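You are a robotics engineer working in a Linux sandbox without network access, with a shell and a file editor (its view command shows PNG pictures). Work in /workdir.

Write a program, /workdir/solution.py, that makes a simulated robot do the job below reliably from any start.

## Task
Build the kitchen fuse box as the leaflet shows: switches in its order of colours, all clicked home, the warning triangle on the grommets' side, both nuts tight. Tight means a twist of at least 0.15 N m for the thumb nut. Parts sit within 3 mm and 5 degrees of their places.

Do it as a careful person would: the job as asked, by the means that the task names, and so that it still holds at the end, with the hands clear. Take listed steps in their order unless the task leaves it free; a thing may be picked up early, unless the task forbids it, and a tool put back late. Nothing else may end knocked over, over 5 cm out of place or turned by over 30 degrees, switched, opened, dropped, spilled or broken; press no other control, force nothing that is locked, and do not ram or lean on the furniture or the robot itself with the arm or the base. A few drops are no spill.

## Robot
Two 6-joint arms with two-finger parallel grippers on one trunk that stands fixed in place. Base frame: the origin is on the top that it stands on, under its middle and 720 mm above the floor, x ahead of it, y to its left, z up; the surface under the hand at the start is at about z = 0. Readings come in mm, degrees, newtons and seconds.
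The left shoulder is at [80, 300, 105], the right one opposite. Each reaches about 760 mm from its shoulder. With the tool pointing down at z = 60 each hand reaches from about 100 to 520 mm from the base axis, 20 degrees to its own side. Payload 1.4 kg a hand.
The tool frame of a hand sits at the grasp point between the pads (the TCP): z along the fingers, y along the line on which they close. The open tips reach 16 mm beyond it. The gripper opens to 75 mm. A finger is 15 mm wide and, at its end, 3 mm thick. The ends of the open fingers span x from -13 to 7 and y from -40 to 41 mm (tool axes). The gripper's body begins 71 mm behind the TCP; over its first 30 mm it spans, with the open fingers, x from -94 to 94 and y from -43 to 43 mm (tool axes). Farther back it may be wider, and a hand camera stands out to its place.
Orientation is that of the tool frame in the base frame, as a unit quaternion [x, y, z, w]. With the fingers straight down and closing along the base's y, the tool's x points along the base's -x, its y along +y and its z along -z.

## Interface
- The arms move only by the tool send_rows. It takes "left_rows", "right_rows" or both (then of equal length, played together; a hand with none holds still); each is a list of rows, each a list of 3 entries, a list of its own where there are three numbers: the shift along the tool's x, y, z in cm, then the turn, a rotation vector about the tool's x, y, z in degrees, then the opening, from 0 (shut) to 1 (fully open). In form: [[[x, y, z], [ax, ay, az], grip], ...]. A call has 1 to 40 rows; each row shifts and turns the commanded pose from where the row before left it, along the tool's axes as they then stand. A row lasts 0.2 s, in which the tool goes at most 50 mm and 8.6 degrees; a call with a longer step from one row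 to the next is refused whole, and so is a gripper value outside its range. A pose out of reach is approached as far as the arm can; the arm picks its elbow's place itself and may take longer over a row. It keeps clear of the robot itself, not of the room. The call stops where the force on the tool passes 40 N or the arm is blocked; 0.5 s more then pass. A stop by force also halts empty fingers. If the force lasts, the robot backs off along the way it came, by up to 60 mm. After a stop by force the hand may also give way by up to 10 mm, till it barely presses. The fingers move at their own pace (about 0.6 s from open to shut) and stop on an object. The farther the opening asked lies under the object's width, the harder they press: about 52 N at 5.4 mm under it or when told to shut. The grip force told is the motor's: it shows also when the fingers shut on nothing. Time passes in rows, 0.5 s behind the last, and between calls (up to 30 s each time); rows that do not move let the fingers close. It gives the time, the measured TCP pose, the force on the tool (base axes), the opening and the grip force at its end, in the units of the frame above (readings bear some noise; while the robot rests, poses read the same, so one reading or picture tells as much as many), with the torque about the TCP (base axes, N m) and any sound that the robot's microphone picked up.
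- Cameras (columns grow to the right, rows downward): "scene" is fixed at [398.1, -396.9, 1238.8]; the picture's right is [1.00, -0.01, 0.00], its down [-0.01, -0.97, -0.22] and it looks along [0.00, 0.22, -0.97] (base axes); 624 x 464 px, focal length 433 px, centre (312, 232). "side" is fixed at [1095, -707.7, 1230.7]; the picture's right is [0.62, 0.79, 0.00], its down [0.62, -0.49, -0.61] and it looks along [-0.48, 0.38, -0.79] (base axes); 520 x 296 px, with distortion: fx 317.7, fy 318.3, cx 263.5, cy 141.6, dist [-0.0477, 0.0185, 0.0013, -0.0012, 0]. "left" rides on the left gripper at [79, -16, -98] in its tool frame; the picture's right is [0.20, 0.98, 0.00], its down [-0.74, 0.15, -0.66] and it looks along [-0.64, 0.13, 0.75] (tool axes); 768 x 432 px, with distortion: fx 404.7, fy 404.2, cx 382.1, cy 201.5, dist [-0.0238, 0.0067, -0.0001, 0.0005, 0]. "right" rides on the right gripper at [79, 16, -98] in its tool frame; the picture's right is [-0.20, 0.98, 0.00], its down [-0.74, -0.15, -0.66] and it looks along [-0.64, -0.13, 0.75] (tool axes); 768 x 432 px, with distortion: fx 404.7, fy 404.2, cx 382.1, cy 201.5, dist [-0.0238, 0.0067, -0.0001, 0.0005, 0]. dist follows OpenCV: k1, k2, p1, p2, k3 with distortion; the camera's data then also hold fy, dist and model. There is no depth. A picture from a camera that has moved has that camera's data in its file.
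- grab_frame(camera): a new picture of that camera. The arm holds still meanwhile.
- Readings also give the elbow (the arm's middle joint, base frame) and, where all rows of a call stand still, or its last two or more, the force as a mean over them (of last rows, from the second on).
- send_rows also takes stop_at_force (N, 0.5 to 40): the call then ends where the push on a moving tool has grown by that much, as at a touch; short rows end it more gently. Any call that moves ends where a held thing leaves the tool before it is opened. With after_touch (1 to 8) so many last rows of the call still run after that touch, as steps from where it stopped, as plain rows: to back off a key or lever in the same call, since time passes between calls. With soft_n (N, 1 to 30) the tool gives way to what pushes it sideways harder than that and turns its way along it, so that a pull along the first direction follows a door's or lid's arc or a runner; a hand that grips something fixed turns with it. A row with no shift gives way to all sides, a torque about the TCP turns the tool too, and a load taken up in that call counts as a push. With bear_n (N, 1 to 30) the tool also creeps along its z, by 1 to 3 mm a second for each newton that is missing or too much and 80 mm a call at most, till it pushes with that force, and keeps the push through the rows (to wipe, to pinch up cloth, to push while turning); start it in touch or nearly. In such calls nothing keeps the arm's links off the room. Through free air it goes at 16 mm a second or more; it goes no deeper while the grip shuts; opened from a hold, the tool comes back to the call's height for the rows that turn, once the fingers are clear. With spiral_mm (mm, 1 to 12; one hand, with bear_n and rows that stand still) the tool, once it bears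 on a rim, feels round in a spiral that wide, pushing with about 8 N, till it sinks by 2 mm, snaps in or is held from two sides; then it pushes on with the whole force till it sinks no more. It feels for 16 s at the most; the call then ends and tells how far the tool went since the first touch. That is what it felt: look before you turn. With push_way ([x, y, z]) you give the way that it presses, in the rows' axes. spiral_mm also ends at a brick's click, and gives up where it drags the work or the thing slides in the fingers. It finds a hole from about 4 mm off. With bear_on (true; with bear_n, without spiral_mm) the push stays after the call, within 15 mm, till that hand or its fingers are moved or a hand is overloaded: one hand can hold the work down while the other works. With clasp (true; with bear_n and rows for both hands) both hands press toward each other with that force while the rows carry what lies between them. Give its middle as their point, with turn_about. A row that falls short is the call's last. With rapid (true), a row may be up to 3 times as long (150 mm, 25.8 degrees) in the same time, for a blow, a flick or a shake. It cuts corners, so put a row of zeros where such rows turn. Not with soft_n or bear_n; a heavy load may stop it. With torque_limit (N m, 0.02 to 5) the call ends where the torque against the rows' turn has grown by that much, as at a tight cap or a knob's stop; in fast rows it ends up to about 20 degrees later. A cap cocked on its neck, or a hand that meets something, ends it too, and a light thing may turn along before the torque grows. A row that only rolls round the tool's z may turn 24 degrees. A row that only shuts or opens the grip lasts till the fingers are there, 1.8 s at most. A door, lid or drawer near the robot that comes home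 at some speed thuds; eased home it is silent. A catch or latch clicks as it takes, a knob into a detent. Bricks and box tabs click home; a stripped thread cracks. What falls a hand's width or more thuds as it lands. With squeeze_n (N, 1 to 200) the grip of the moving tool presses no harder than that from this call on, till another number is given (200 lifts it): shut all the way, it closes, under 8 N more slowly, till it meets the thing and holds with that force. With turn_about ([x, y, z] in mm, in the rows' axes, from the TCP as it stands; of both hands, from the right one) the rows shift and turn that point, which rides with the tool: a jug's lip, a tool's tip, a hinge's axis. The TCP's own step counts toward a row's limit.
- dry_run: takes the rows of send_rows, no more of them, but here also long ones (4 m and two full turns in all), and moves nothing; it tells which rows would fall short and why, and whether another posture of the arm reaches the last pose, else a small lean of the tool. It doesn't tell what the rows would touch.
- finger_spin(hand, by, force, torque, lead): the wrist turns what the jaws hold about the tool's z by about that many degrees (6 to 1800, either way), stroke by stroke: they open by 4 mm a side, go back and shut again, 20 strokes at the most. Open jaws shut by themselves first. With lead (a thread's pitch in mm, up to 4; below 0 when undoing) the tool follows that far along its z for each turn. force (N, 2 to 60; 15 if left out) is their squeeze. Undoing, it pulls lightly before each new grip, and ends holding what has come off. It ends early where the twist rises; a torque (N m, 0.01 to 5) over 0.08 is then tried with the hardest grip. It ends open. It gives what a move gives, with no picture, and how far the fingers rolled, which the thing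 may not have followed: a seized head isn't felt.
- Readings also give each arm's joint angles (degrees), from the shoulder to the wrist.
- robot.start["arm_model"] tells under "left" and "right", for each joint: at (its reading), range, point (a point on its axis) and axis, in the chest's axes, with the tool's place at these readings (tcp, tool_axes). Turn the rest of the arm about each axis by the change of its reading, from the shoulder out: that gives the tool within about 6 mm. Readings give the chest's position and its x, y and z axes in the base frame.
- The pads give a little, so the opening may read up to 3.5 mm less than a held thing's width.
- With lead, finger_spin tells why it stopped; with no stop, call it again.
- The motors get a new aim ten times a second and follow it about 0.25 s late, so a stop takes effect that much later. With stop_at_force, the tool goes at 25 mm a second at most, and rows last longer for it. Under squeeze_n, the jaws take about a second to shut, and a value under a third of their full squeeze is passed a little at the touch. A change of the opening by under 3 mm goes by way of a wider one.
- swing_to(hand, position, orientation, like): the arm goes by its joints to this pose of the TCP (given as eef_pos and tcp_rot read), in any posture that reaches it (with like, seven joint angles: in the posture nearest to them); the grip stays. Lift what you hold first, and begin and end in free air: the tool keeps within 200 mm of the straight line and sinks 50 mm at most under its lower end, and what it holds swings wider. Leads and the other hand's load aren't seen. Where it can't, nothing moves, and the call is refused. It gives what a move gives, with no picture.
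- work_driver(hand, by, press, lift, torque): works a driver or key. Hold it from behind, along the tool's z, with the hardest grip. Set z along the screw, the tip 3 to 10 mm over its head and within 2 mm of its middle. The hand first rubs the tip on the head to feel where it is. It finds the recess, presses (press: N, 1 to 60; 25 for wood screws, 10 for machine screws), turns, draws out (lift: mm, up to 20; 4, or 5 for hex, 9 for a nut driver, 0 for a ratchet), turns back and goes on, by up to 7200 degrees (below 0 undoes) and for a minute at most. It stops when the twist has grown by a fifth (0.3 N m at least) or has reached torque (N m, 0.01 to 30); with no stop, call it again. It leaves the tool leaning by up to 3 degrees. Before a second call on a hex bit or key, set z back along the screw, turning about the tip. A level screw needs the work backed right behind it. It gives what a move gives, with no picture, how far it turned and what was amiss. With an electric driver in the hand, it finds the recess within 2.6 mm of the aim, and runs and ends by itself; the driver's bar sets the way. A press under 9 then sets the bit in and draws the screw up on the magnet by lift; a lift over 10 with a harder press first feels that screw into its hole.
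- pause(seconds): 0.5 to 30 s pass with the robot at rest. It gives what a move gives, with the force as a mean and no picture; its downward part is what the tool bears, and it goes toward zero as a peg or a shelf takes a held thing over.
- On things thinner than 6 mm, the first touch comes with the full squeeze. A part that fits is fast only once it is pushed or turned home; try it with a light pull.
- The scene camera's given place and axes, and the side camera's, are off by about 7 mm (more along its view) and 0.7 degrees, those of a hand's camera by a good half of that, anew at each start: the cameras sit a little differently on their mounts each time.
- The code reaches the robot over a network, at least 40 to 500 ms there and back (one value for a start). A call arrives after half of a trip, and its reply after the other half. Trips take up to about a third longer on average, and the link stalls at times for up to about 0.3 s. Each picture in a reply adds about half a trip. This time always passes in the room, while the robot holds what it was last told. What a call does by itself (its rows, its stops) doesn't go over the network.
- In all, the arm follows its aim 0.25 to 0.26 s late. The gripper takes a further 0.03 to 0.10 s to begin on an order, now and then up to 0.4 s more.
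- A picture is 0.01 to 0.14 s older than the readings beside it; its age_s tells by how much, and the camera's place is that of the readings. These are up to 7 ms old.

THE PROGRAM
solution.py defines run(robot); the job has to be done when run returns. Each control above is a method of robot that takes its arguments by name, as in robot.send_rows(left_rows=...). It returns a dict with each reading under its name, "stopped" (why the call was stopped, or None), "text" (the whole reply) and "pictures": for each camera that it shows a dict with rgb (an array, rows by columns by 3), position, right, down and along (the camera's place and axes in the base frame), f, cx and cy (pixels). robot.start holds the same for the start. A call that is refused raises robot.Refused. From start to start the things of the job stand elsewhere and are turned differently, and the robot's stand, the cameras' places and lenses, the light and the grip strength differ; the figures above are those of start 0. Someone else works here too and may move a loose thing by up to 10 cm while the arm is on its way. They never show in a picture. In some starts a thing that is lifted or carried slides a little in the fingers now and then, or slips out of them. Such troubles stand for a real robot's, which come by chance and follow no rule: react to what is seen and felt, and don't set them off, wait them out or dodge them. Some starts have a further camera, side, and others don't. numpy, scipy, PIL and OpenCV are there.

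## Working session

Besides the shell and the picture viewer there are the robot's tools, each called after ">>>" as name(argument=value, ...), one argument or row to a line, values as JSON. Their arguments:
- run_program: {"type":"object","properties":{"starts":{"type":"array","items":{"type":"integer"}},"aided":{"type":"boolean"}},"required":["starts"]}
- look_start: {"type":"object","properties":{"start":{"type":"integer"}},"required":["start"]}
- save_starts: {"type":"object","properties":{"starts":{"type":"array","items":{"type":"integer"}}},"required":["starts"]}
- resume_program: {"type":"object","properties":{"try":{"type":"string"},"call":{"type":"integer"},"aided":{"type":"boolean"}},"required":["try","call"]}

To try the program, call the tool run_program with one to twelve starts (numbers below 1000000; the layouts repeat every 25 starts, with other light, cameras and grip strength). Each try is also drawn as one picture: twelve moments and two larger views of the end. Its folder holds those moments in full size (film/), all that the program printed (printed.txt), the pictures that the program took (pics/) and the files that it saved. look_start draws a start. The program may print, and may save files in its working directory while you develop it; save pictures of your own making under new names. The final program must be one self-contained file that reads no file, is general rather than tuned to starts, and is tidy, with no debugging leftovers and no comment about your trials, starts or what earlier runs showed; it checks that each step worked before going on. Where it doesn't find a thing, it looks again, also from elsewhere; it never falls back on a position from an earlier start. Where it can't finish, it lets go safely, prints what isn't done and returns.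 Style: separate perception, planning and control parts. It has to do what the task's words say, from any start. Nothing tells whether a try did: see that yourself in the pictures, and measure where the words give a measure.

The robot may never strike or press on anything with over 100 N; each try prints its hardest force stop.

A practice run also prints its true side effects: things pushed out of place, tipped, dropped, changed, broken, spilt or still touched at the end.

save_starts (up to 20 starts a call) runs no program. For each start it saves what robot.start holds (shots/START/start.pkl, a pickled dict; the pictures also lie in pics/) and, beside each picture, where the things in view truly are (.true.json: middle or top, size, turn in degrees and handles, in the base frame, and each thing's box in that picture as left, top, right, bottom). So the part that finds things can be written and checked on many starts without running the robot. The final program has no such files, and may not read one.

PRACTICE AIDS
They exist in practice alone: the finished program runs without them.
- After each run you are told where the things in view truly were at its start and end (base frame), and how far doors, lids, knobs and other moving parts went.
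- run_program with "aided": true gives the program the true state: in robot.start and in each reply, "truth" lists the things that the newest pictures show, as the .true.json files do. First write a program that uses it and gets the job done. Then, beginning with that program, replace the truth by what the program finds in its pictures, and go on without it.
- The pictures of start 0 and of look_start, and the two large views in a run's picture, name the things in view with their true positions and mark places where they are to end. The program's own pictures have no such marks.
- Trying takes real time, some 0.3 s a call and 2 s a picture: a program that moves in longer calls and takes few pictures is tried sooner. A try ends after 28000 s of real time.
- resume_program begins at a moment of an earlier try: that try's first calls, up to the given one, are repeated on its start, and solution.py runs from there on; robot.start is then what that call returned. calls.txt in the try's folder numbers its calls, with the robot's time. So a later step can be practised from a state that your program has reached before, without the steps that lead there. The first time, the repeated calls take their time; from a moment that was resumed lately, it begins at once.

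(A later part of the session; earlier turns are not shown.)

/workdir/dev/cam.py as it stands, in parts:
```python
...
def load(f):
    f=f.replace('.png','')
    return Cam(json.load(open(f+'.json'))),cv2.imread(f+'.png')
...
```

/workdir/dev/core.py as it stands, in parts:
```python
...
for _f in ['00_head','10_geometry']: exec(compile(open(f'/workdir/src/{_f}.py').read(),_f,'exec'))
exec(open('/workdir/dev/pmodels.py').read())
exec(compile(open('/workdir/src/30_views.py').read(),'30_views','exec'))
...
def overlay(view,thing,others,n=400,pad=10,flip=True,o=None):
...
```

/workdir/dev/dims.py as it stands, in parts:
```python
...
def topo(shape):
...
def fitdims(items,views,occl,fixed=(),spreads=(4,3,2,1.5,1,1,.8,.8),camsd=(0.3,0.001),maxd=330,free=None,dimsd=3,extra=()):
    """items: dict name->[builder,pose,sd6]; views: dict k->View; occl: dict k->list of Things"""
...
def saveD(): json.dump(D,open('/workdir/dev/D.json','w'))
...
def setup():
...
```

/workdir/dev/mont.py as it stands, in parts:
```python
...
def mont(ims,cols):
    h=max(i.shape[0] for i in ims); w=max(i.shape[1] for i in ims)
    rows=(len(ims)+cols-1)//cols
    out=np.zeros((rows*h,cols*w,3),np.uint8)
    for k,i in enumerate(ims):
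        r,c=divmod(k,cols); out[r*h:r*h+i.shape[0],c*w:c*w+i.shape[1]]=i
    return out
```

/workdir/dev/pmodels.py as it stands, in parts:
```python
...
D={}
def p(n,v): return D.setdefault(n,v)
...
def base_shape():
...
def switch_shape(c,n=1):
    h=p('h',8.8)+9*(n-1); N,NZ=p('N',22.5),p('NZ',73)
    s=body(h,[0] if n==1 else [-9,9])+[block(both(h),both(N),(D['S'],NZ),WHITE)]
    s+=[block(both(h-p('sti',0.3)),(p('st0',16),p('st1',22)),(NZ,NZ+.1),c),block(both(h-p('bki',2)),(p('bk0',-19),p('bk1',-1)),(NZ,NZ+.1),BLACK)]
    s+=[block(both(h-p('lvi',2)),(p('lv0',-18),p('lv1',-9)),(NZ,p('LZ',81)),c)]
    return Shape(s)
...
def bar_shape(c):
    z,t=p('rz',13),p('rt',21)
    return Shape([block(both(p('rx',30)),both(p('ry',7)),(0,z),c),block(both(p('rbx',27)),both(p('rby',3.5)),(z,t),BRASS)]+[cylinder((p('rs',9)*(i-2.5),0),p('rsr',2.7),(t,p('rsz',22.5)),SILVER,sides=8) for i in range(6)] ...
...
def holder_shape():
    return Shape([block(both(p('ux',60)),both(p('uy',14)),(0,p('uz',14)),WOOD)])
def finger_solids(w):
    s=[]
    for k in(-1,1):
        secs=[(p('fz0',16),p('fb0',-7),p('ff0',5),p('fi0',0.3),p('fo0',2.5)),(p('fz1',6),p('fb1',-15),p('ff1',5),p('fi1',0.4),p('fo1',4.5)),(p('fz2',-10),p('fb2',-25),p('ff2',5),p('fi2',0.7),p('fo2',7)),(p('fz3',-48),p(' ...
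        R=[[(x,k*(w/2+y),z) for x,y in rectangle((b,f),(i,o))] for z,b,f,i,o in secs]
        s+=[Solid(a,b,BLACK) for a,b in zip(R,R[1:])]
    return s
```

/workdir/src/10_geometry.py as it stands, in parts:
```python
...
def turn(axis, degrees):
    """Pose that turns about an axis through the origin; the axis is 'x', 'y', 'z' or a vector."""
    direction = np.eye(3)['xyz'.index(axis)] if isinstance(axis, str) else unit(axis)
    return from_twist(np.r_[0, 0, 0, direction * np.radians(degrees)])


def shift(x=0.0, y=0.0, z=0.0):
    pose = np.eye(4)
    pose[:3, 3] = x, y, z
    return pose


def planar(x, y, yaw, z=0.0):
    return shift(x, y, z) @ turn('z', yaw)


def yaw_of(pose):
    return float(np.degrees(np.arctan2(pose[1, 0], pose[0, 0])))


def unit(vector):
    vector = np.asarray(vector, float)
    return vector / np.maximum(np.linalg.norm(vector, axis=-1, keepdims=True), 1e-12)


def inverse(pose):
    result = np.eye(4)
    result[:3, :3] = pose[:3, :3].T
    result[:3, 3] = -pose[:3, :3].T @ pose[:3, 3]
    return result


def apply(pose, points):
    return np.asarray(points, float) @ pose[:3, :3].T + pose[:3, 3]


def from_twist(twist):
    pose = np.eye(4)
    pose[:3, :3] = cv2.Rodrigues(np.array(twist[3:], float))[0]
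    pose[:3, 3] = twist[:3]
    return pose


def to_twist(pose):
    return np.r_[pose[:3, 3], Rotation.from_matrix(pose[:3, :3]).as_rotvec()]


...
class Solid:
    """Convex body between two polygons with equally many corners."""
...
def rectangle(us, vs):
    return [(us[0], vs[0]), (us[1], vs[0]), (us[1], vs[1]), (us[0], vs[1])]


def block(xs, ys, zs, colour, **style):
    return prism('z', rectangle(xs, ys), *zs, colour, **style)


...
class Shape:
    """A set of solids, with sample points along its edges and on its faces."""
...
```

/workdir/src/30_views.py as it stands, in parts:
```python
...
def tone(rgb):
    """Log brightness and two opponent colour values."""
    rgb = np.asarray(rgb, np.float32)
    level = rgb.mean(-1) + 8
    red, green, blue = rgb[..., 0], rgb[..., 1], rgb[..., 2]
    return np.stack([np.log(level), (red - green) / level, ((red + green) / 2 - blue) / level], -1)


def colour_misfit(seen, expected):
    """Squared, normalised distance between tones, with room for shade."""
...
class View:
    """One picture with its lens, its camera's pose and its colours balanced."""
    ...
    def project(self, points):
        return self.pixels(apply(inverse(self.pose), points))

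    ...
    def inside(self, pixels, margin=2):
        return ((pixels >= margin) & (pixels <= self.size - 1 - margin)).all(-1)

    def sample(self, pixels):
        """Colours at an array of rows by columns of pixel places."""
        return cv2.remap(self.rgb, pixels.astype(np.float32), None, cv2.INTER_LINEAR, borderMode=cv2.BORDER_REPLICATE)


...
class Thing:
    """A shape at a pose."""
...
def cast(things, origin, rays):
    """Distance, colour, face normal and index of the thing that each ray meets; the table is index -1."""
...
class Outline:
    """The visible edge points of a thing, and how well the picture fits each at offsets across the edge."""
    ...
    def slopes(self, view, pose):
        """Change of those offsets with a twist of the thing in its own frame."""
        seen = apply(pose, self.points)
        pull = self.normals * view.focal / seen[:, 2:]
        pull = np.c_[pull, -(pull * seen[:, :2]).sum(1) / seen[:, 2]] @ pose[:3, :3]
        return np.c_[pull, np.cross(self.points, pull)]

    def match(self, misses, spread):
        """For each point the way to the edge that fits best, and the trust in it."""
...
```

View /workdir/view/a.png

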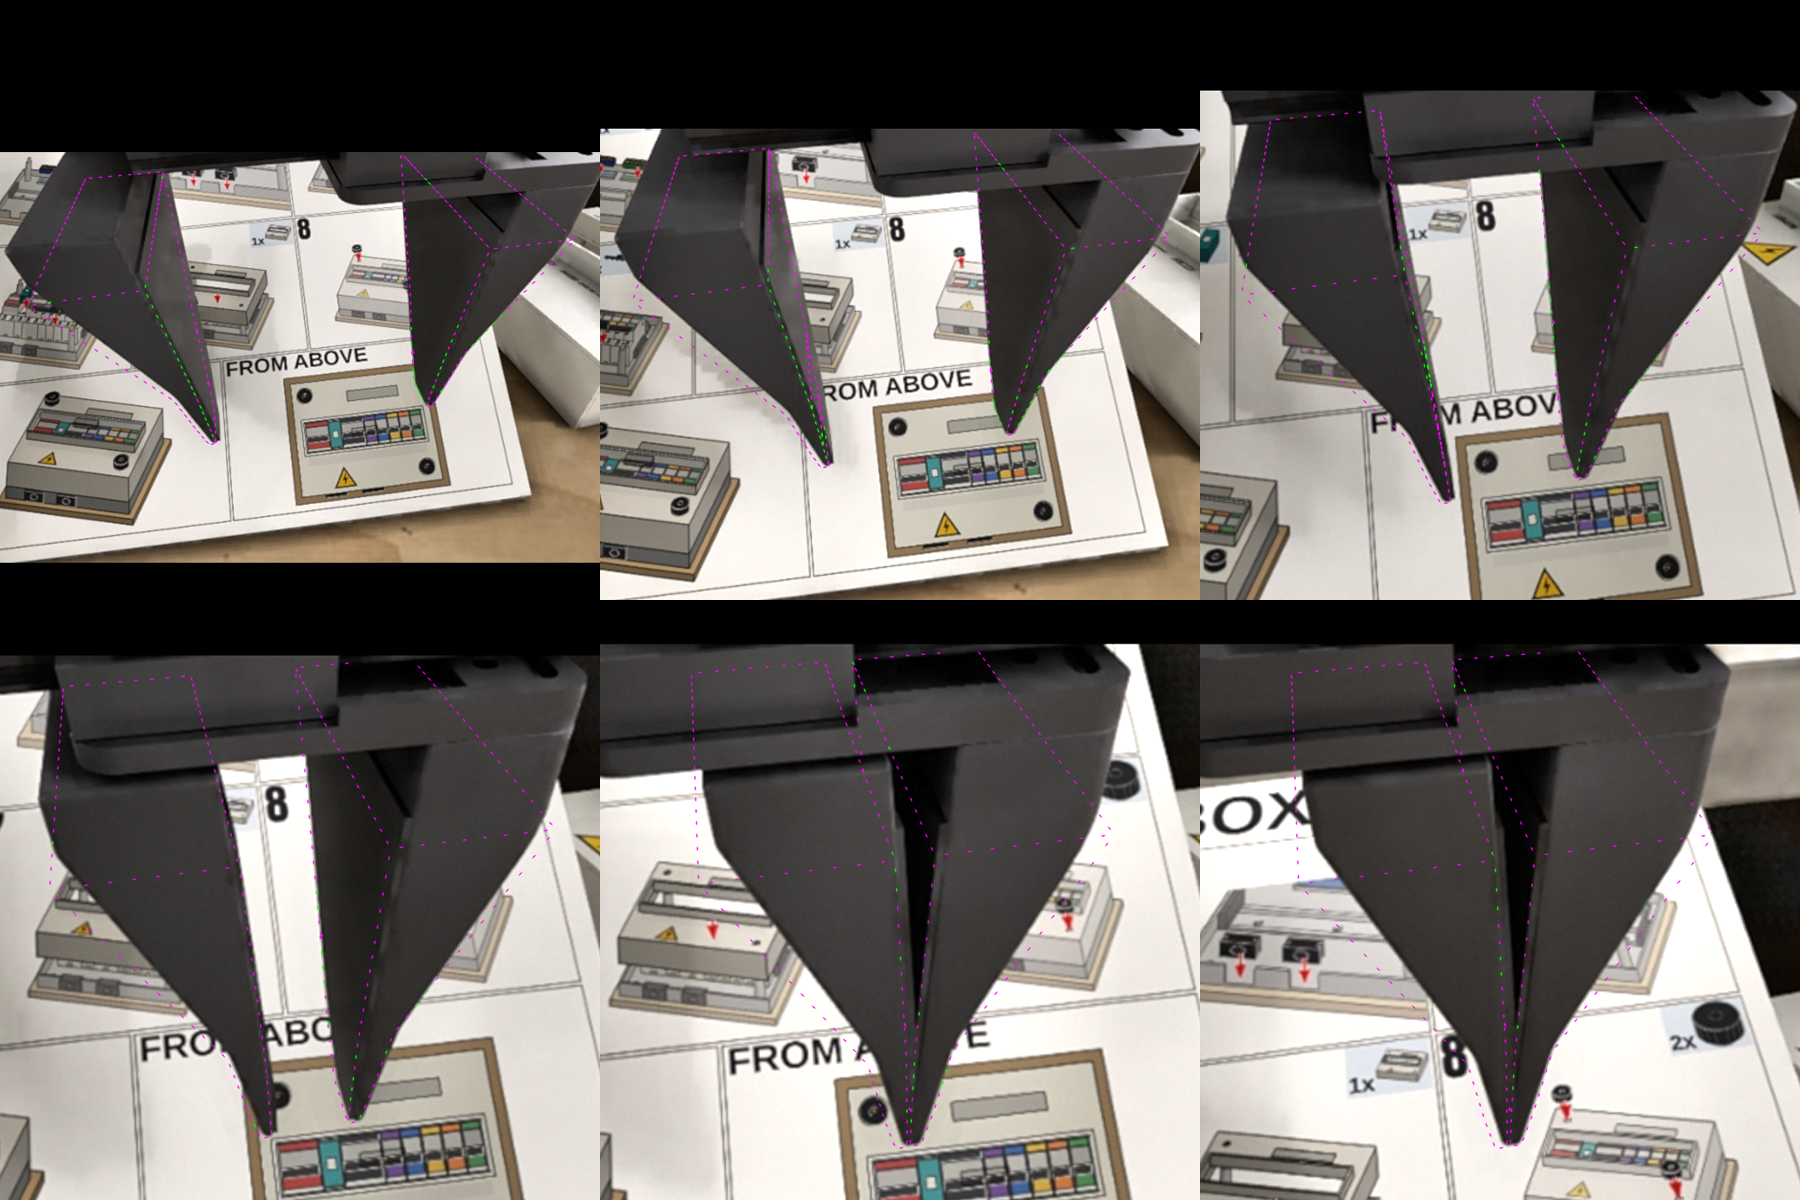

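```bash
cd /workdir/dev && python3 - <<'EOF'
s=open('pmodels.py').read()
i=s.index('def finger_solids')
s=s[:i]+'''def finger_solids(w):
    s=[]
    for k in(-1,1):
        f=p('ff',5)
        secs=[(p('fz0',16),p('fb0',-7),f,p('fi0',0.1),p('fo0',2)),(p('fz1',6),p('fb1',-15),f,p('fi1',0.1),p('fo1',4.2)),(p('fz2',-6),p('fb2',-22),f,p('fi2',0.3),p('fo2',6)),(p('fz3',-50),p('fb3',-60),f,p('fi3',3),p('fo3',24))]
        R=[[(x,k*(w/2+y),z) for x,y in rectangle((b,f),(i,o))] for z,b,f,i,o in secs]
        s+=[Solid(a,b,BLACK) for a,b in zip(R,R[1:])]
        s.append(Solid(R[-1],[(x,k*(w/2+y),-66) for x,y in rectangle((-80,6),(3,26))],BLACK,sharp=False))
    s.append(block((-94,8),(-w/2-36,w/2+36),(-100,-63),BLACK,sharp=False))
    return s
'''
open('pmodels.py','w').write(s)
EOF
cat > t2.py <<'EOF'
from dims import *
F,V,M,st=setup()
L=pickle.load(open('../runs/006_start0/log.pkl','rb')); last=L[0][2]; rows=[]
for n,k,o,t in L:
    if 'left_eef_pos' in o: last=o
    for h,pic in o.get('pictures',{}).items():
        if h in('left','right'): rows.append((h,last[h+'_grip_width'],pic))
rows=[rows[i] for i in [0,1,3,4,5,6,7,8,12,16,19,20,23,25,28,29,30,31,32]]
M0={'right':shift(0.3,2.7,0.6)@M['right'],'left':shift(-0.5,2.2,1.7)@M['left']}
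finger_solids(10); names=[k for k in D if k[0]=='f' and k not in('floor','fz0','fz1')]; N=len(names)+12; tot=np.zeros(N)
sd=np.r_[[3]*len(names),[1,1,1,.006,.006,.006]*2]; W=shift(0,0,500); tools={h:W.copy() for h in M}
for sp in (8,6,4,3,2,1.5,1,1):
    H=np.diag(1/sd**2); g=-tot/sd**2; ims=[]
    for h,w,pic in rows:
        v=View(pic,np.ones(3)*1.6); v.pose=W@M0[h]; sh=Shape(finger_solids(w)); o=Outline(v,Thing(sh,tools[h]),[],int(3*sp)+1)
        o.weight=np.where(o.weight<1,0.001,1)
        ia,ib,t=topo(sh); i=o.index; S=o.slopes(v,inverse(v.pose)@tools[h]); J=np.zeros((len(o),N))
        for c,k in enumerate(names):
            D[k]+=.02; d=(np.vstack([s.corners for s in finger_solids(w)])-sh.corners)/.02; D[k]-=.02
            J[:,c]=(S[:,:3]*(d[ia[i]]*(1-t[i])+d[ib[i]]*t[i])).sum(1)
        c=len(names)+6*(h=='left'); J[:,c:c+6]=S
        r,ww=o.match(np.zeros(len(o)),sp); ww=ww/(1.5*sp)**2; H+=J.T@(J*ww[:,None]); g+=J.T@(ww*r)
        ims.append(overlay(v,Thing(sh,tools[h]),[],500,pad=30))
    x=np.linalg.solve(H,g); tot+=x
    for c,k in enumerate(names): D[k]+=x[c]
    tools['right']=tools['right']@from_twist(x[-12:-6]); tools['left']=tools['left']@from_twist(x[-6:])
print({k:round(D[k],2) for k in names}); print(tot[-12:]*np.array([1,1,1,57,57,57]*2))
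for h in M: print(h,to_twist(inverse(tools[h])@W@M0[h]@inverse(M[h]))*[1,1,1,57,57,57],(inverse(tools[h])@W@M0[h])[:3,3]-M[h][:3,3])
saveD()
cv2.imwrite('../view/a.png',mont([ims[i] for i in(2,4,6,14,16,18)],3))
EOF
python3 t2.py
```

```text
{'ff': np.float64(5.51), 'fb0': np.float64(-5.69), 'fi0': np.float64(-0.21), 'fo0': np.float64(2.13), 'fb1': np.float64(-14.96), 'fi1': np.float64(-0.21), 'fo1': np.float64(4.17), 'fz2': np.float64(-6.46), 'fb2': np.float64(-25.9), 'fi2': np.float64(0.31), 'fo2': np.float64(5.65), 'fz3': np.float64(-47.68), 'fb3': np.float64(-63.52), 'fi3': np.float64(3.09), 'fo3': np.float64(22.73)}
[-0.7   1.82  0.93  0.08  0.1   0.3   0.08 -0.94 -1.13 -0.02  0.16  0.02]
left [-0.59  3.14  2.83  0.02 -0.16 -0.02] [-0.31  3.13  3.05]
right [ 1.01  0.88 -0.33 -0.08 -0.1  -0.3 ] [ 1.27  0.33 -0.22]
```

View /workdir/view/a.png

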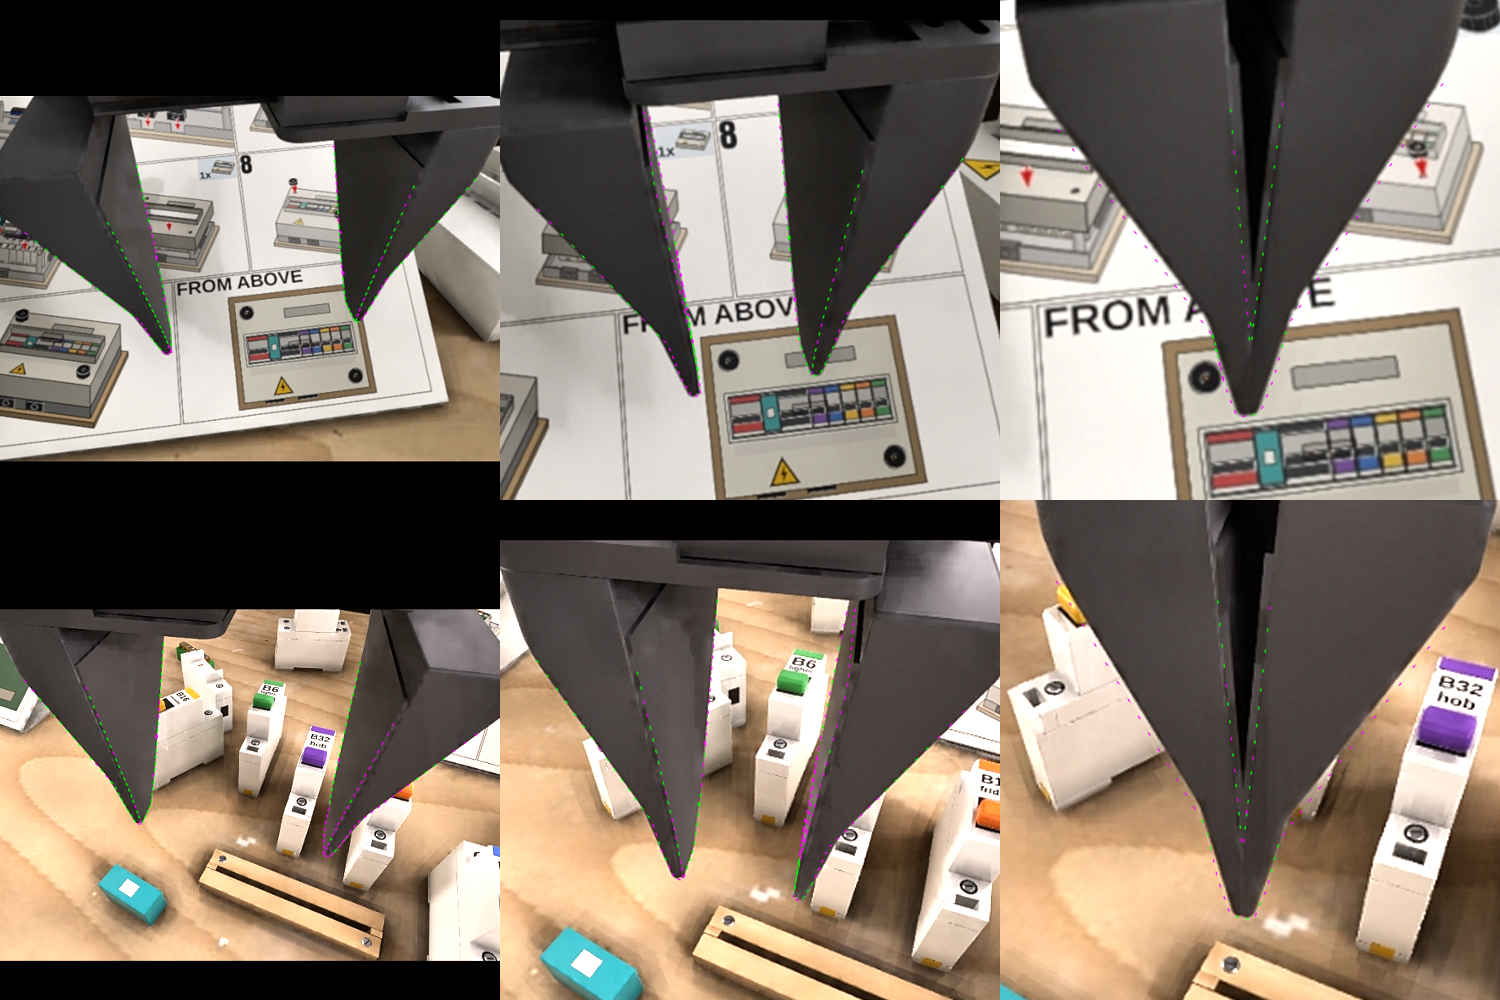

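```bash
cd /workdir/src && cat >> 30_views.py <<'EOF'


def likeness(tones, colour):
    """How much tones look like a colour, from 0 to 1."""
    return np.exp(-colour_misfit(tones, tone(np.array(colour) * 0.93)) / 4)


def template_search(view, shape, rests, centre, radius, screens, count=4):
    """Poses on the table near a centre at which the shape's colours fit the picture best, as (score, pose).

    The rests are the poses about the origin to try; the screens are things that may hide the shape.
    """
    origin = view.pose[:3, 3]
    placed = [apply(rest, shape.corners) for rest in rests]
    level = float(np.mean([p[:, 2].min() + p[:, 2].max() for p in placed]) / 2)
    pitch = max(shape.radius / 22, np.linalg.norm(np.r_[centre, level] - origin) / view.focal[0])
    corners = np.vstack(placed) + np.r_[centre, 0] - origin
    shadow = origin[:2] + corners[:, :2] * (level - origin[2]) / np.minimum(corners[:, 2:], -20) - centre
    half = int(min(np.abs(shadow).max(), 3 * shape.radius) / pitch) + 4
    span = int(radius / pitch) + 1

    def grid(cells):
        steps = np.arange(-cells, cells + 1) * pitch
        return np.stack(np.meshgrid(steps + centre[0], steps + centre[1], [level]), -1)[:, :, 0]

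    ground = grid(half + span)
    pixels = view.project(ground)
    tones = tone(view.sample(pixels))
    rays = unit(ground - origin).reshape(-1, 3)
    depth, _, _, owner = cast(screens, origin, rays)
    hidden = (owner >= 0) & (depth < np.linalg.norm(ground - origin, axis=2).ravel())
    shown = view.inside(pixels) & ~hidden.reshape(ground.shape[:2]) & ((ground - origin) @ view.pose[:3, 2] > 20)
    colours, labels = np.unique(shape.colours, axis=0, return_inverse=True)
    wood = likeness(tones, WOOD)
    likes = [likeness(tones, colour) for colour in colours]
    maps = [np.where(shown, like / (like + wood + 0.03), 0.3).astype(np.float32) for like in likes]
    rays = unit(grid(half) - origin).reshape(-1, 3)
    results = []
    for rest in rests:
        pose = shift(*centre) @ rest
        depth, face = shape.cast(apply(inverse(pose), origin), rays @ pose[:3, :3])
        label = np.where(np.isfinite(depth), labels[face], -1).reshape(2 * half + 1, -1)
        areas = np.bincount(label[label >= 0], minlength=len(colours))
        body = (label >= 0).astype(np.uint8)
        ring = (cv2.dilate(body, np.ones((7, 7))) - body).astype(np.float32)
        shares = np.sqrt(areas) / np.sqrt(areas).sum()
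        score = 0
        for index in np.flatnonzero(areas):
            mask = ((label == index) * shares[index] / areas[index]).astype(np.float32)
            if index == areas.argmax():
                mask -= 0.4 * ring / ring.sum()
            score = score + cv2.matchTemplate(maps[index], mask, cv2.TM_CCORR)
        row, column = np.unravel_index(score.argmax(), score.shape)
        results.append((float(score.max()), shift((column - span) * pitch, (row - span) * pitch) @ pose))
    best = []
    for score, pose in sorted(results, key=lambda result: -result[0]):
        if all(gap(pose, other)[0] > shape.radius / 4 or gap(pose, other)[1] > 16 for _, other in best):
            best.append((score, pose))
    return best[:count]
EOF
cd ../dev && cat > t3.py <<'EOF'
from dims import *
F,V,M,st=setup()
M={'left':shift(-.5,2.7,2.5)@M['left'],'right':shift(.8,1.5,0)@M['right']}
hand=Shape(finger_solids(75))
occl={k:[Thing(hand,v.pose@inverse(M[F[k]['h']]))] for k,v in V.items()}
tr=json.load(open('../shots/0/pics/000_scene.true.json'))['things']
B={'busbar comb':comb_shape,'cable grommet':grommet_shape,'fuse box cover':cover_shape,'red main switch':lambda:switch_shape(RED,2),'surge protector base':surge_shape,'black leakage switch':lambda:switch_shape(BLACK,2),
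'purple hob breaker':lambda:switch_shape(PURPLE),'blue oven breaker':lambda:switch_shape(BLUE),'yellow socket breaker':lambda:switch_shape(YELLOW),'orange fridge breaker':lambda:switch_shape(ORANGE),'green light breaker':lambda:switch_shape(GREEN),
'surge cartridge':cartridge_shape,'blue neutral bar':lambda:bar_shape(BLUE),'green earth bar':lambda:bar_shape(GREEN),'clear window':window_shape}
def best_views(P,n=3):
    out=[]
    for k,v in V.items():
        u=v.project(P[None])
        if v.inside(u,40)[0] and (P-v.pose[:3,3])@v.pose[:3,2]>50 and cast(occl[k],v.pose[:3,3],unit(P-v.pose[:3,3])[None])[3][0]<0: out.append((np.linalg.norm(P-v.pose[:3,3]),k))
    return [k for d,k in sorted(out)][:n]
if __name__=='__main__':
    out={}; ims=[]
    for i,t in enumerate(tr+[dict(name='nut',centre=[165,-450,5],yaw=0),dict(name='nut',centre=[175,-530,5],yaw=0)]):
        sh=B.get(t['name'],nut_shape)(); P=np.array(t['centre'],float)-[2,11,0]
        rest=shift(0,13,4.5)@turn('x',90) if 'comb' in t['name'] else np.eye(4)
        ks=best_views(P); 
        if not ks: print('no view',t); continue
        k=ks[1%len(ks)]; t0=time.time()
        r=template_search(V[k],sh,[turn('z',a)@rest for a in range(0,360,10)],P[:2],30,occl[k])
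        print(t['name'],t['centre'],t['yaw'],k,[(round(s,2),apply(q,sh.middle)[:2].round().tolist(),round(yaw_of(q))) for s,q in r[:3]],round(time.time()-t0,2))
        out[t['name']+str(i)]=(t['name'],r[0][1]); ims.append(overlay(V[k],Thing(sh,r[0][1]),occl[k],300))
    pickle.dump(out,open('init.pkl','wb')); cv2.imwrite('../view/a.png',mont(ims,6))
EOF
python3 t3.py
```

```text
busbar comb [97.0, 127.0, 5.0] -54.0 59 [(0.66, [97.0, 118.0], -50), (0.41, [97.0, 123.0], 130), (0.36, [125.0, 91.0], -40)] 0.2
cable grommet [178.0, -248.0, 10.0] 167.0 21 [(0.65, [188.0, -252.0], 160), (0.65, [188.0, -252.0], -20), (0.56, [188.0, -249.0], 0)] 0.18
cable grommet [187.0, -358.0, 10.0] -32.0 18 [(0.65, [198.0, -359.0], 150), (0.65, [198.0, -359.0], -30), (0.52, [197.0, -359.0], 130)] 0.15
fuse box cover [623.0, -469.0, 34.0] -174.0 70 [(0.52, [634.0, -461.0], -170), (0.45, [634.0, -461.0], 10), (0.37, [634.0, -474.0], 170)] 0.4
red main switch [589.0, 159.0, 41.0] 19.0 79 [(0.53, [584.0, 167.0], 20), (0.45, [587.0, 170.0], 0), (0.43, [582.0, 167.0], 40)] 0.3
surge protector base [449.0, 232.0, 29.0] 143.0 38 [(0.58, [445.0, 235.0], 140), (0.56, [445.0, 235.0], -40), (0.37, [447.0, 235.0], 160)] 0.22
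black leakage switch [173.0, 314.0, 41.0] 157.0 52 [(0.58, [171.0, 311.0], 160), (0.49, [176.0, 311.0], 180), (0.48, [171.0, 311.0], 140)] 0.23
purple hob breaker [355.0, 99.0, 41.0] -87.0 49 [(0.56, [353.0, 99.0], -90), (0.46, [353.0, 101.0], -70), (0.38, [361.0, 99.0], 100)] 0.26
blue oven breaker [298.0, -12.0, 41.0] -87.0 47 [(0.64, [301.0, -15.0], -90), (0.49, [301.0, -10.0], -70), (0.44, [307.0, -12.0], 90)] 0.22
yellow socket breaker [361.0, 213.0, 41.0] -119.0 45 [(0.57, [356.0, 215.0], -120), (0.47, [359.0, 218.0], -100), (0.45, [362.0, 213.0], 60)] 0.23
orange fridge breaker [349.0, 48.0, 41.0] -86.0 48 [(0.54, [350.0, 45.0], -80), (0.43, [350.0, 42.0], -100), (0.4, [347.0, 53.0], -60)] 0.29
green light breaker [397.0, 149.0, 41.0] -86.0 42 [(0.4, [395.0, 151.0], -90), (0.35, [395.0, 154.0], -70), (0.34, [398.0, 146.0], 100)] 0.3
surge cartridge [237.0, 179.0, 12.0] 174.0 55 [(0.82, [235.0, 173.0], 0), (0.82, [235.0, 173.0], 180), (0.74, [235.0, 175.0], 160)] 0.22
blue neutral bar [305.0, -387.0, 12.0] -61.0 23 [(0.5, [315.0, -386.0], 120), (0.5, [315.0, -386.0], -60), (0.32, [319.0, -394.0], 110)] 0.26
green earth bar [526.0, 287.0, 12.0] -115.0 40 [(0.62, [521.0, 291.0], 70), (0.62, [521.0, 291.0], -110), (0.4, [521.0, 291.0], 50)] 0.26
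clear window [388.0, -568.0, 9.0] -18.0 76 [(0.46, [399.0, -566.0], 160), (0.46, [399.0, -566.0], -20), (0.39, [399.0, -566.0], 0)] 0.14
nut [165, -450, 5] 0 27 [(0.79, [191.0, -442.0], 30), (0.79, [191.0, -442.0], 120), (0.79, [191.0, -442.0], -150)] 0.08
nut [175, -530, 5] 0 28 [(0.48, [197.0, -527.0], 80), (0.48, [197.0, -527.0], 170), (0.48, [197.0, -527.0], -100)] 0.09
```

View /workdir/view/a.png

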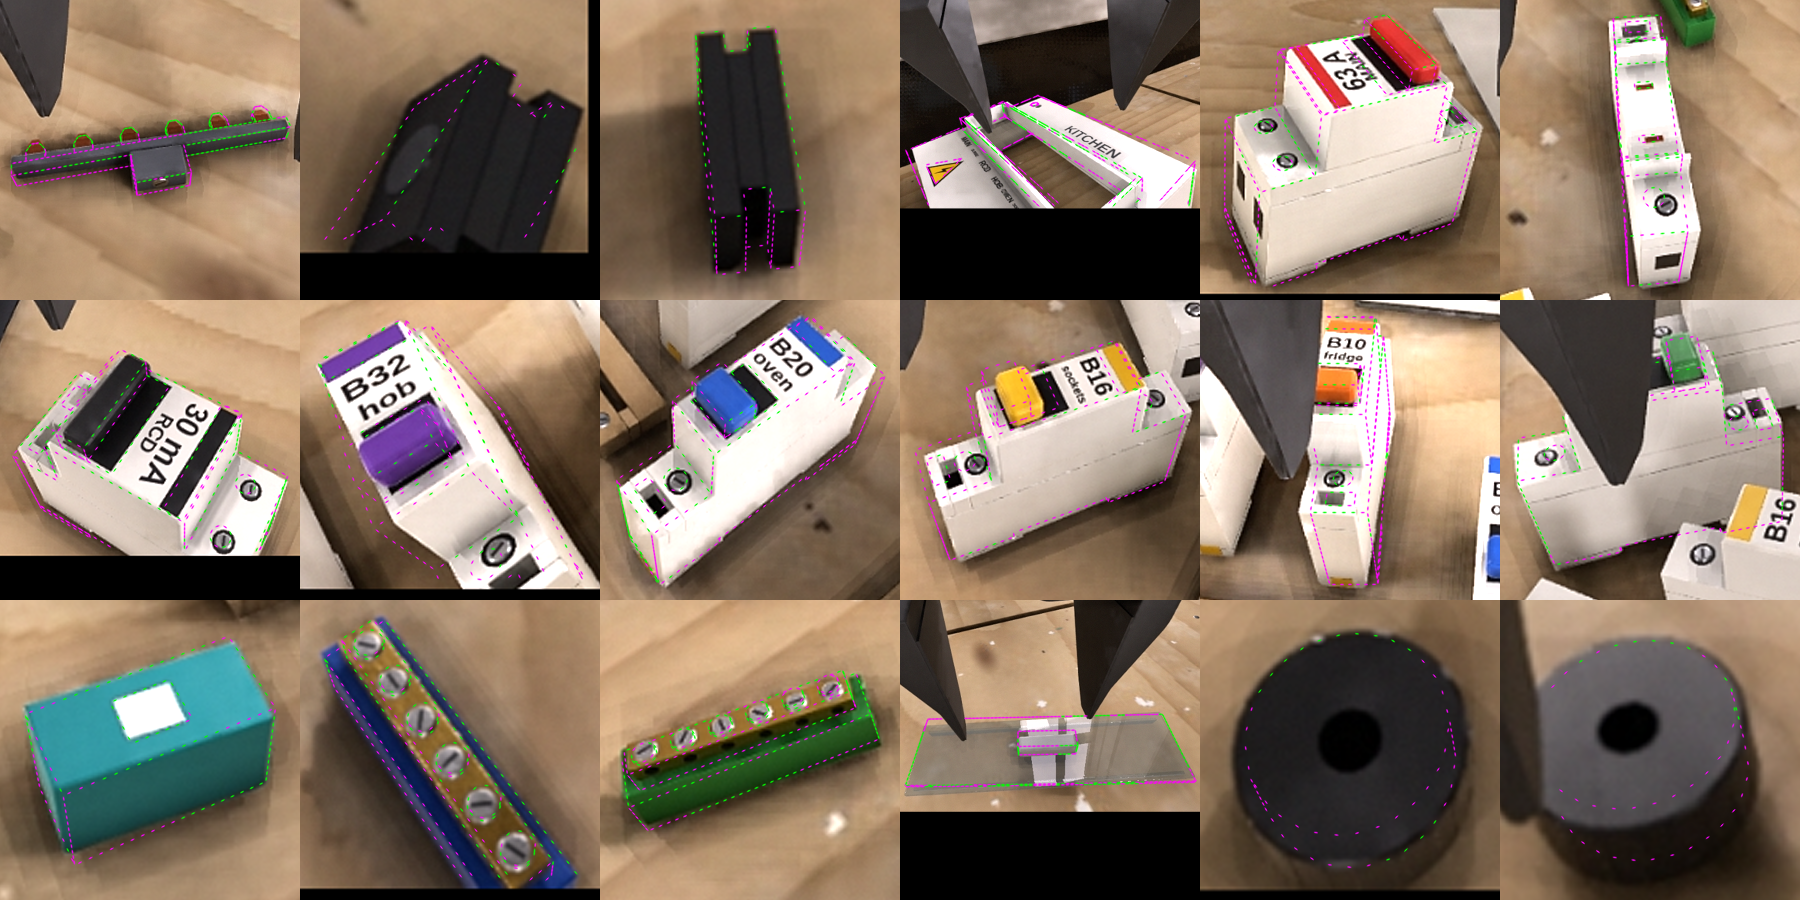

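```bash
cd /workdir/dev && cat > t4.py <<'EOF'
from t3 import *
init=pickle.load(open('init.pkl','rb'))
items={n:[B.get(k,nut_shape),p_,FLAT.copy()] for n,(k,p_) in init.items()}
items['busbar comb0'][2]=np.array([15,1,15,.15,.1,.02])
r=template_search(V[2],base_shape(),[turn('z',a) for a in range(-100,-80,2)],np.array([340,-175.]),30,occl[2]); print(r[0][0],r[0][1][:3,3],yaw_of(r[0][1]))
items['box']=[base_shape,r[0][1],FLAT*[1,1,.1,1,1,1]]
items['holder']=[holder_shape,planar(287,92,0),FLAT.copy()]
k=best_views(np.array([287,92,7.]))[1]
items['holder'][1]=planar(287,92,-70)
cv2.imwrite('../view/b.png',mont([overlay(V[k],Thing(holder_shape(),items['holder'][1]),occl[k],500,60) for k in best_views(np.array([287,92,7.]))],3))
del items['holder']
D['nr']=12; D['nz']=12
fitdims(items,V,occl,free=['none'],spreads=(5,3,2),maxd=400)
fitdims(items,V,occl,spreads=(3,2.5,2,1.5,1,1),maxd=330,camsd=(0.5,0.002))
saveD(); pickle.dump(({n:it[1] for n,it in items.items()},{k:v.pose for k,v in V.items()}),open('fit1.pkl','wb'))
T={n:Thing(it[0](),it[1]) for n,it in items.items()}; ims=[]
for n,t in T.items():
    ks=best_views(t.middle); k=ks[0] if 'grommet1' not in n else 14
    ims.append(overlay(V[k],t,[x for x in T.values() if x is not t]+occl[k],380))
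cv2.imwrite('../view/a.png',mont(ims,5))
EOF
time python3 t4.py | cut -c1-2600 | awk 'NR==1||NR>21'
```

```text
0.5132564306259155 [ 333.05 -181.95    0.  ] -90.0
X=104.28(0.1) Y=84.51(0.1) wall=2.88(0.0) floor=14.81(0.1) top=36.18(0.1) board=12.15(0.2) bX=112.33(0.1) bY=94.04(0.1) n1=-54.42(0.2) n2=0.28(0.2) nw=12.65(0.1) sill=15.20(0.5) rail=18.20(0.0) railz=21.88(0.1) raili=11.56(0.1) stop=90.02(0.1) stopo=97.66(0.1) stopz=44.70(0.2) stopi=91.60(0.1) stopc=39.42(0.5) stopy=20.82(0.1) postx=84.38(0.1) posty=63.68(0.1) postr=6.15(0.0) postz=84.56(0.1) studr=2.58(0.1) studz=98.71(0.2) py=63.30(0.1) pl=30.55(0.1) pw=7.84(0.0) pz=20.78(0.2) pt=1.98(0.1) pb=-24.58(0.1) pg=54.40(0.1) nr=12.24(0.1) nz=15.43(0.3) b0=8.70(0.1) b1=13.35(0.1) bx=52.23(0.1) by=4.57(0.1) hx=9.60(0.1) hy=4.75(0.2) hz=25.40(0.1) tw=2.95(0.1) te=1.09(0.2) tc=1.65(0.2) ty=0.57(0.1) gx=15.72(0.1) gy=6.40(0.0) gz=20.23(0.2) gi=2.06(0.1) gc=11.64(0.2) gb=1.07(1.9) cX=103.75(0.3) cY=84.78(0.1) cZ=50.88(0.2) ox=89.46(0.3) oy=23.72(0.1) ot=3.45(0.1) cC=67.00(0.2) holex=83.93(0.3) holey=64.01(0.2) holer=3.89(0.2) tx=-41.58(0.4) tb=16.26(0.8) t0=-77.87(0.4) t1=-48.88(1.2) h=8.63(0.0) N=22.44(0.0) NZ=72.22(0.1) L=40.94(0.0) S=47.72(0.1) G=17.84(0.1) GZ=7.40(0.2) sy1=31.96(0.1) sr=3.60(0.0) sy0=-27.50(0.1) sw=4.52(0.1) so0=-37.59(0.1) so1=-32.43(0.1) sti=0.50(0.1) st0=15.46(0.1) st1=21.29(0.1) bki=1.80(0.1) bk0=-18.61(0.1) bk1=-1.01(0.1) lvi=1.82(0.0) lv0=-16.85(0.1) lv1=-8.50(0.1) LZ=78.94(0.1) ci=19.44(0.1) co=22.63(0.1) cz=56.69(0.2) ct=20.85(0.1) cc=53.18(0.8) mw=2.99(0.2) m0=9.02(0.1) m1=10.95(0.1) kz=23.52(0.1) kx=8.41(0.1) ky=18.93(0.0) kwx=4.05(0.1) kw0=-5.06(0.1) kw1=5.08(0.2) rz=15.70(0.2) rt=21.26(0.1) rx=29.68(0.1) ry=6.85(0.0) rbx=26.64(0.1) rby=3.83(0.0) rs=8.98(0.0) rsr=2.75(0.0) rsz=21.59(0.1) wz=6.25(0.4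) wx=94.07(0.2) wy=26.95(0.0) kbx=18.95(0.1) kby=5.12(0.1) kbz=16.71(0.4)
busbar comb0 [107.06 128.14   4.52] -52.2 [-0.79 -0.61] [(47, 0.5), (53, 0.18), (55, 0.52), (57, 0.44), (58, 0.48), (59, 0.63), (60, 0.44), (61, 0.43), (62, 0.45), (63, 0.42), (64, 0.45), (65, 0.45), (66, 0.44), (83, 0.48)]
cable grommet1 [ 187.   -250.75    0.11] 168.3 [ 0. -0.] [(4, 0.6), (14, 0.35), (15, 0.41), (20, 0.7), (21, 0.7), (67, 0.41)]
cable grommet2 [ 197.9  -358.88    0.26] 148.9 [ 0. -0.] [(18, 0.44), (19, 0.41), (20, 0.42), (21, 0.42), (22, 0.29), (23, 0.44), (26, 0.39), (67, 0.37)]
fuse box cover3 [ 632.81 -459.96   -0.02] -172.6 [-0.   -0.01] [(33, 0.47), (34, 0.86), (35, 0.49), (69, 0.51), (70, 0.55), (71, 0.27), (73, 0.45), (74, 0.49), (75, 0.45)]
red main switch4 [587.66 164.34  -0.63] 20.7 [-0.   -0.01] [(38, 0.45), (39, 0.46), (79, 0.53), (80, 0.45), (81, 0.64)]
surge protector base5 [445.73 233.4    0.18] 144.0 [0. 0.] [(1, 0.63), (36, 0.66), (37, 0.59), (38, 0.5), (39, 0.6), (40, 0.64), (42, 0.61), (43, 0.64), (44, 0.68), (45, 0.61), (46, 0.56), (81, 0.56)]
black leakage switch6 [169.61 309.22  -1.03] 157.6 [0.01 0.01] [(42, 0.29), (52, 0.69), (53, 0.77), (54, 0.78), (56, 0.33), (62, 0.82), (63, 0.52), (64, 0.93), (65, 0.91), (66, 0.93), (84, 0.07)]
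purple hob breaker7 [354.64  98.2    0.09] -85.6 [0. 0.] [(10, 0.73), (36, 0.62), (40, 0.53), (42, 0.54), (43, 0.6), (44, 0.51), (45, 0.69), (47, 0.72), (48, 0.52), (49, 0.44), (55, 0.53), (56, 0.37), (82, 0.54), (83, 0.52), (84, 0.57)]
blue oven breaker8 [300.55 -13.95   0.4 ] -85.8 [ 0. -0.] [(2, 0.58), (9, 0.61), (10, 0.65), (12, 0.54), (16, 0.57), (17, 0.58), (47, 0.48), (48, 0.44), (49, 0.5), (50, 0.55), (51, 0.5), (56, 0.42), (82, 0.45), (83, 0.56), (84, 0.42)]
yellow socket breaker9 [357.82 212.8    0.29] -118.0 [ 0. -0.] [(1, 0.4), (36, 0.49), (38, 0.64), (39, 0.53), (40, 0.5), (42, 0.57), (43, 0.41), (44, 0.38), (45, 0.52), (46, 0.64), (54, 0.5), (55, 0.65), (56, 0.57), (82, 0.53), (84, 0.44)]
orange fridge breaker10 [350.15  47.     0.1 ] -84.9 [ 0. -0.] [(5, 0.69), (10, 0.65), (12, 0.67), (17, 0.68), (36, 0.97), (43, 0.65), (44, 0.56), (47, 0.62), (48, 0.53), (49, 0.48), (50, 0.63), (51, 0.62), (55, 0.58), (56, 0.33), (82, 0.58), (83, 0.55), (84, 0.58)]
green light breaker11 [395.59 149.6   -0.06] -84.0 [ 0. -0.] [(1, 0.62), (36, 0.46), (37, 0.69), (38, 0.81), (39, 0.41), (40, 0.49), (42, 0.52), (43, 0.51), (44, 0.44), (45, 0.38), (46, 0.45), (49, 0.37), (55, 0.69), (56, 0.5), (82, 0.18), (84, 0.44)]
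surge cartridge12 [234.48 175.3    0.7 ] -4.7 [-0.01 -0.  ] [(39, 0.61), (42, 0.7), (43, 0.48), (46, 0.74), (48, 0.39), (52, 0.63), (53, 0.41), (55, 0.73), (56, 0.73), (57, 0.78), (58, 0.89), (59, 0.78), (60, 0.67), (61, 0.67), (62, 0.8), (63, 0.87), (64, 0.77), (65, 0.76), (66, 0.78), (84, 0.24)]
blue neutral bar13 [ 315.37 -385.74    1.3 ] 120.0 [0.01 0.  ] [(8, 0.28), (13, 0.61), (18, 0.58), (19, 0.6), (22, 0.41), (23, 0.61), (24, 0.46), (25, 0.59), (26, 0.57)]
green earth bar14 [520.6  290.98   0.49] 66.5 [ 0.01 -0.01] [(1, 0.57), (37, 0.6), (38, 0.56), (40, 0.62), (43, 0.6), (46, 0.56), (81, 0.79)]
clear window15 [ 400.8  -564.15    0.39] 162.7 [ 0.   -0.01] [(22, 0.73), (23, 0.93), (24, 0.74), (25, 0.83), (29, 0.94), (30, 0.84), (31, 0.92), (32, 0.93), (34, 0.74), (69, 0.87), (74, 0.9), (75, 0.92), (76, 0.79), (77, 0.88), (78, 0.84)]
nut16 [ 189.4  -439.79    1.02] 28.8 [0. 0.] [(18, 0.42), (19, 0.41), (20, 0.34), (21, 0.37), (22, 0.43), (23, 0.43), (26, 0.38), (27, 0.56), (28, 0.68)]
nut17 [ 199.78 -523.33    0.88] 80.0 [0. 0.] [(18, 0.43), (19, 0.42), (20, 0.19), (21, 0.17), (22, 0.42), (24, 0.17), (26, 0.41), (27, 0.46), (28, 0.33), (29, 0.26)]
box [ 335.92 -180.12   -0.  ] -88.7 [-0. -0.] [(0, 0.76), (2, 0.67), (3, 0.73), (4, 0.6), (5, 0.58), (6, 0.68), (7, 0.59), (8, 0.64), (9, 0.62), (10, 0.72), (11, 0.76), (12, 0.64), (13, 0.69), (14, 0.64), (15, 0.67), (16, 0.71), (17, 0.65), (18, 0.46), (19, 0.45), (22, 0.3), (24, 0.16), (25, 0.48), (47, 0.5), (48, 0.64), (51, 0.51), (67, 0.65)]
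real	1m46.371s
user	2m50.232s
sys	0m1.058s
```

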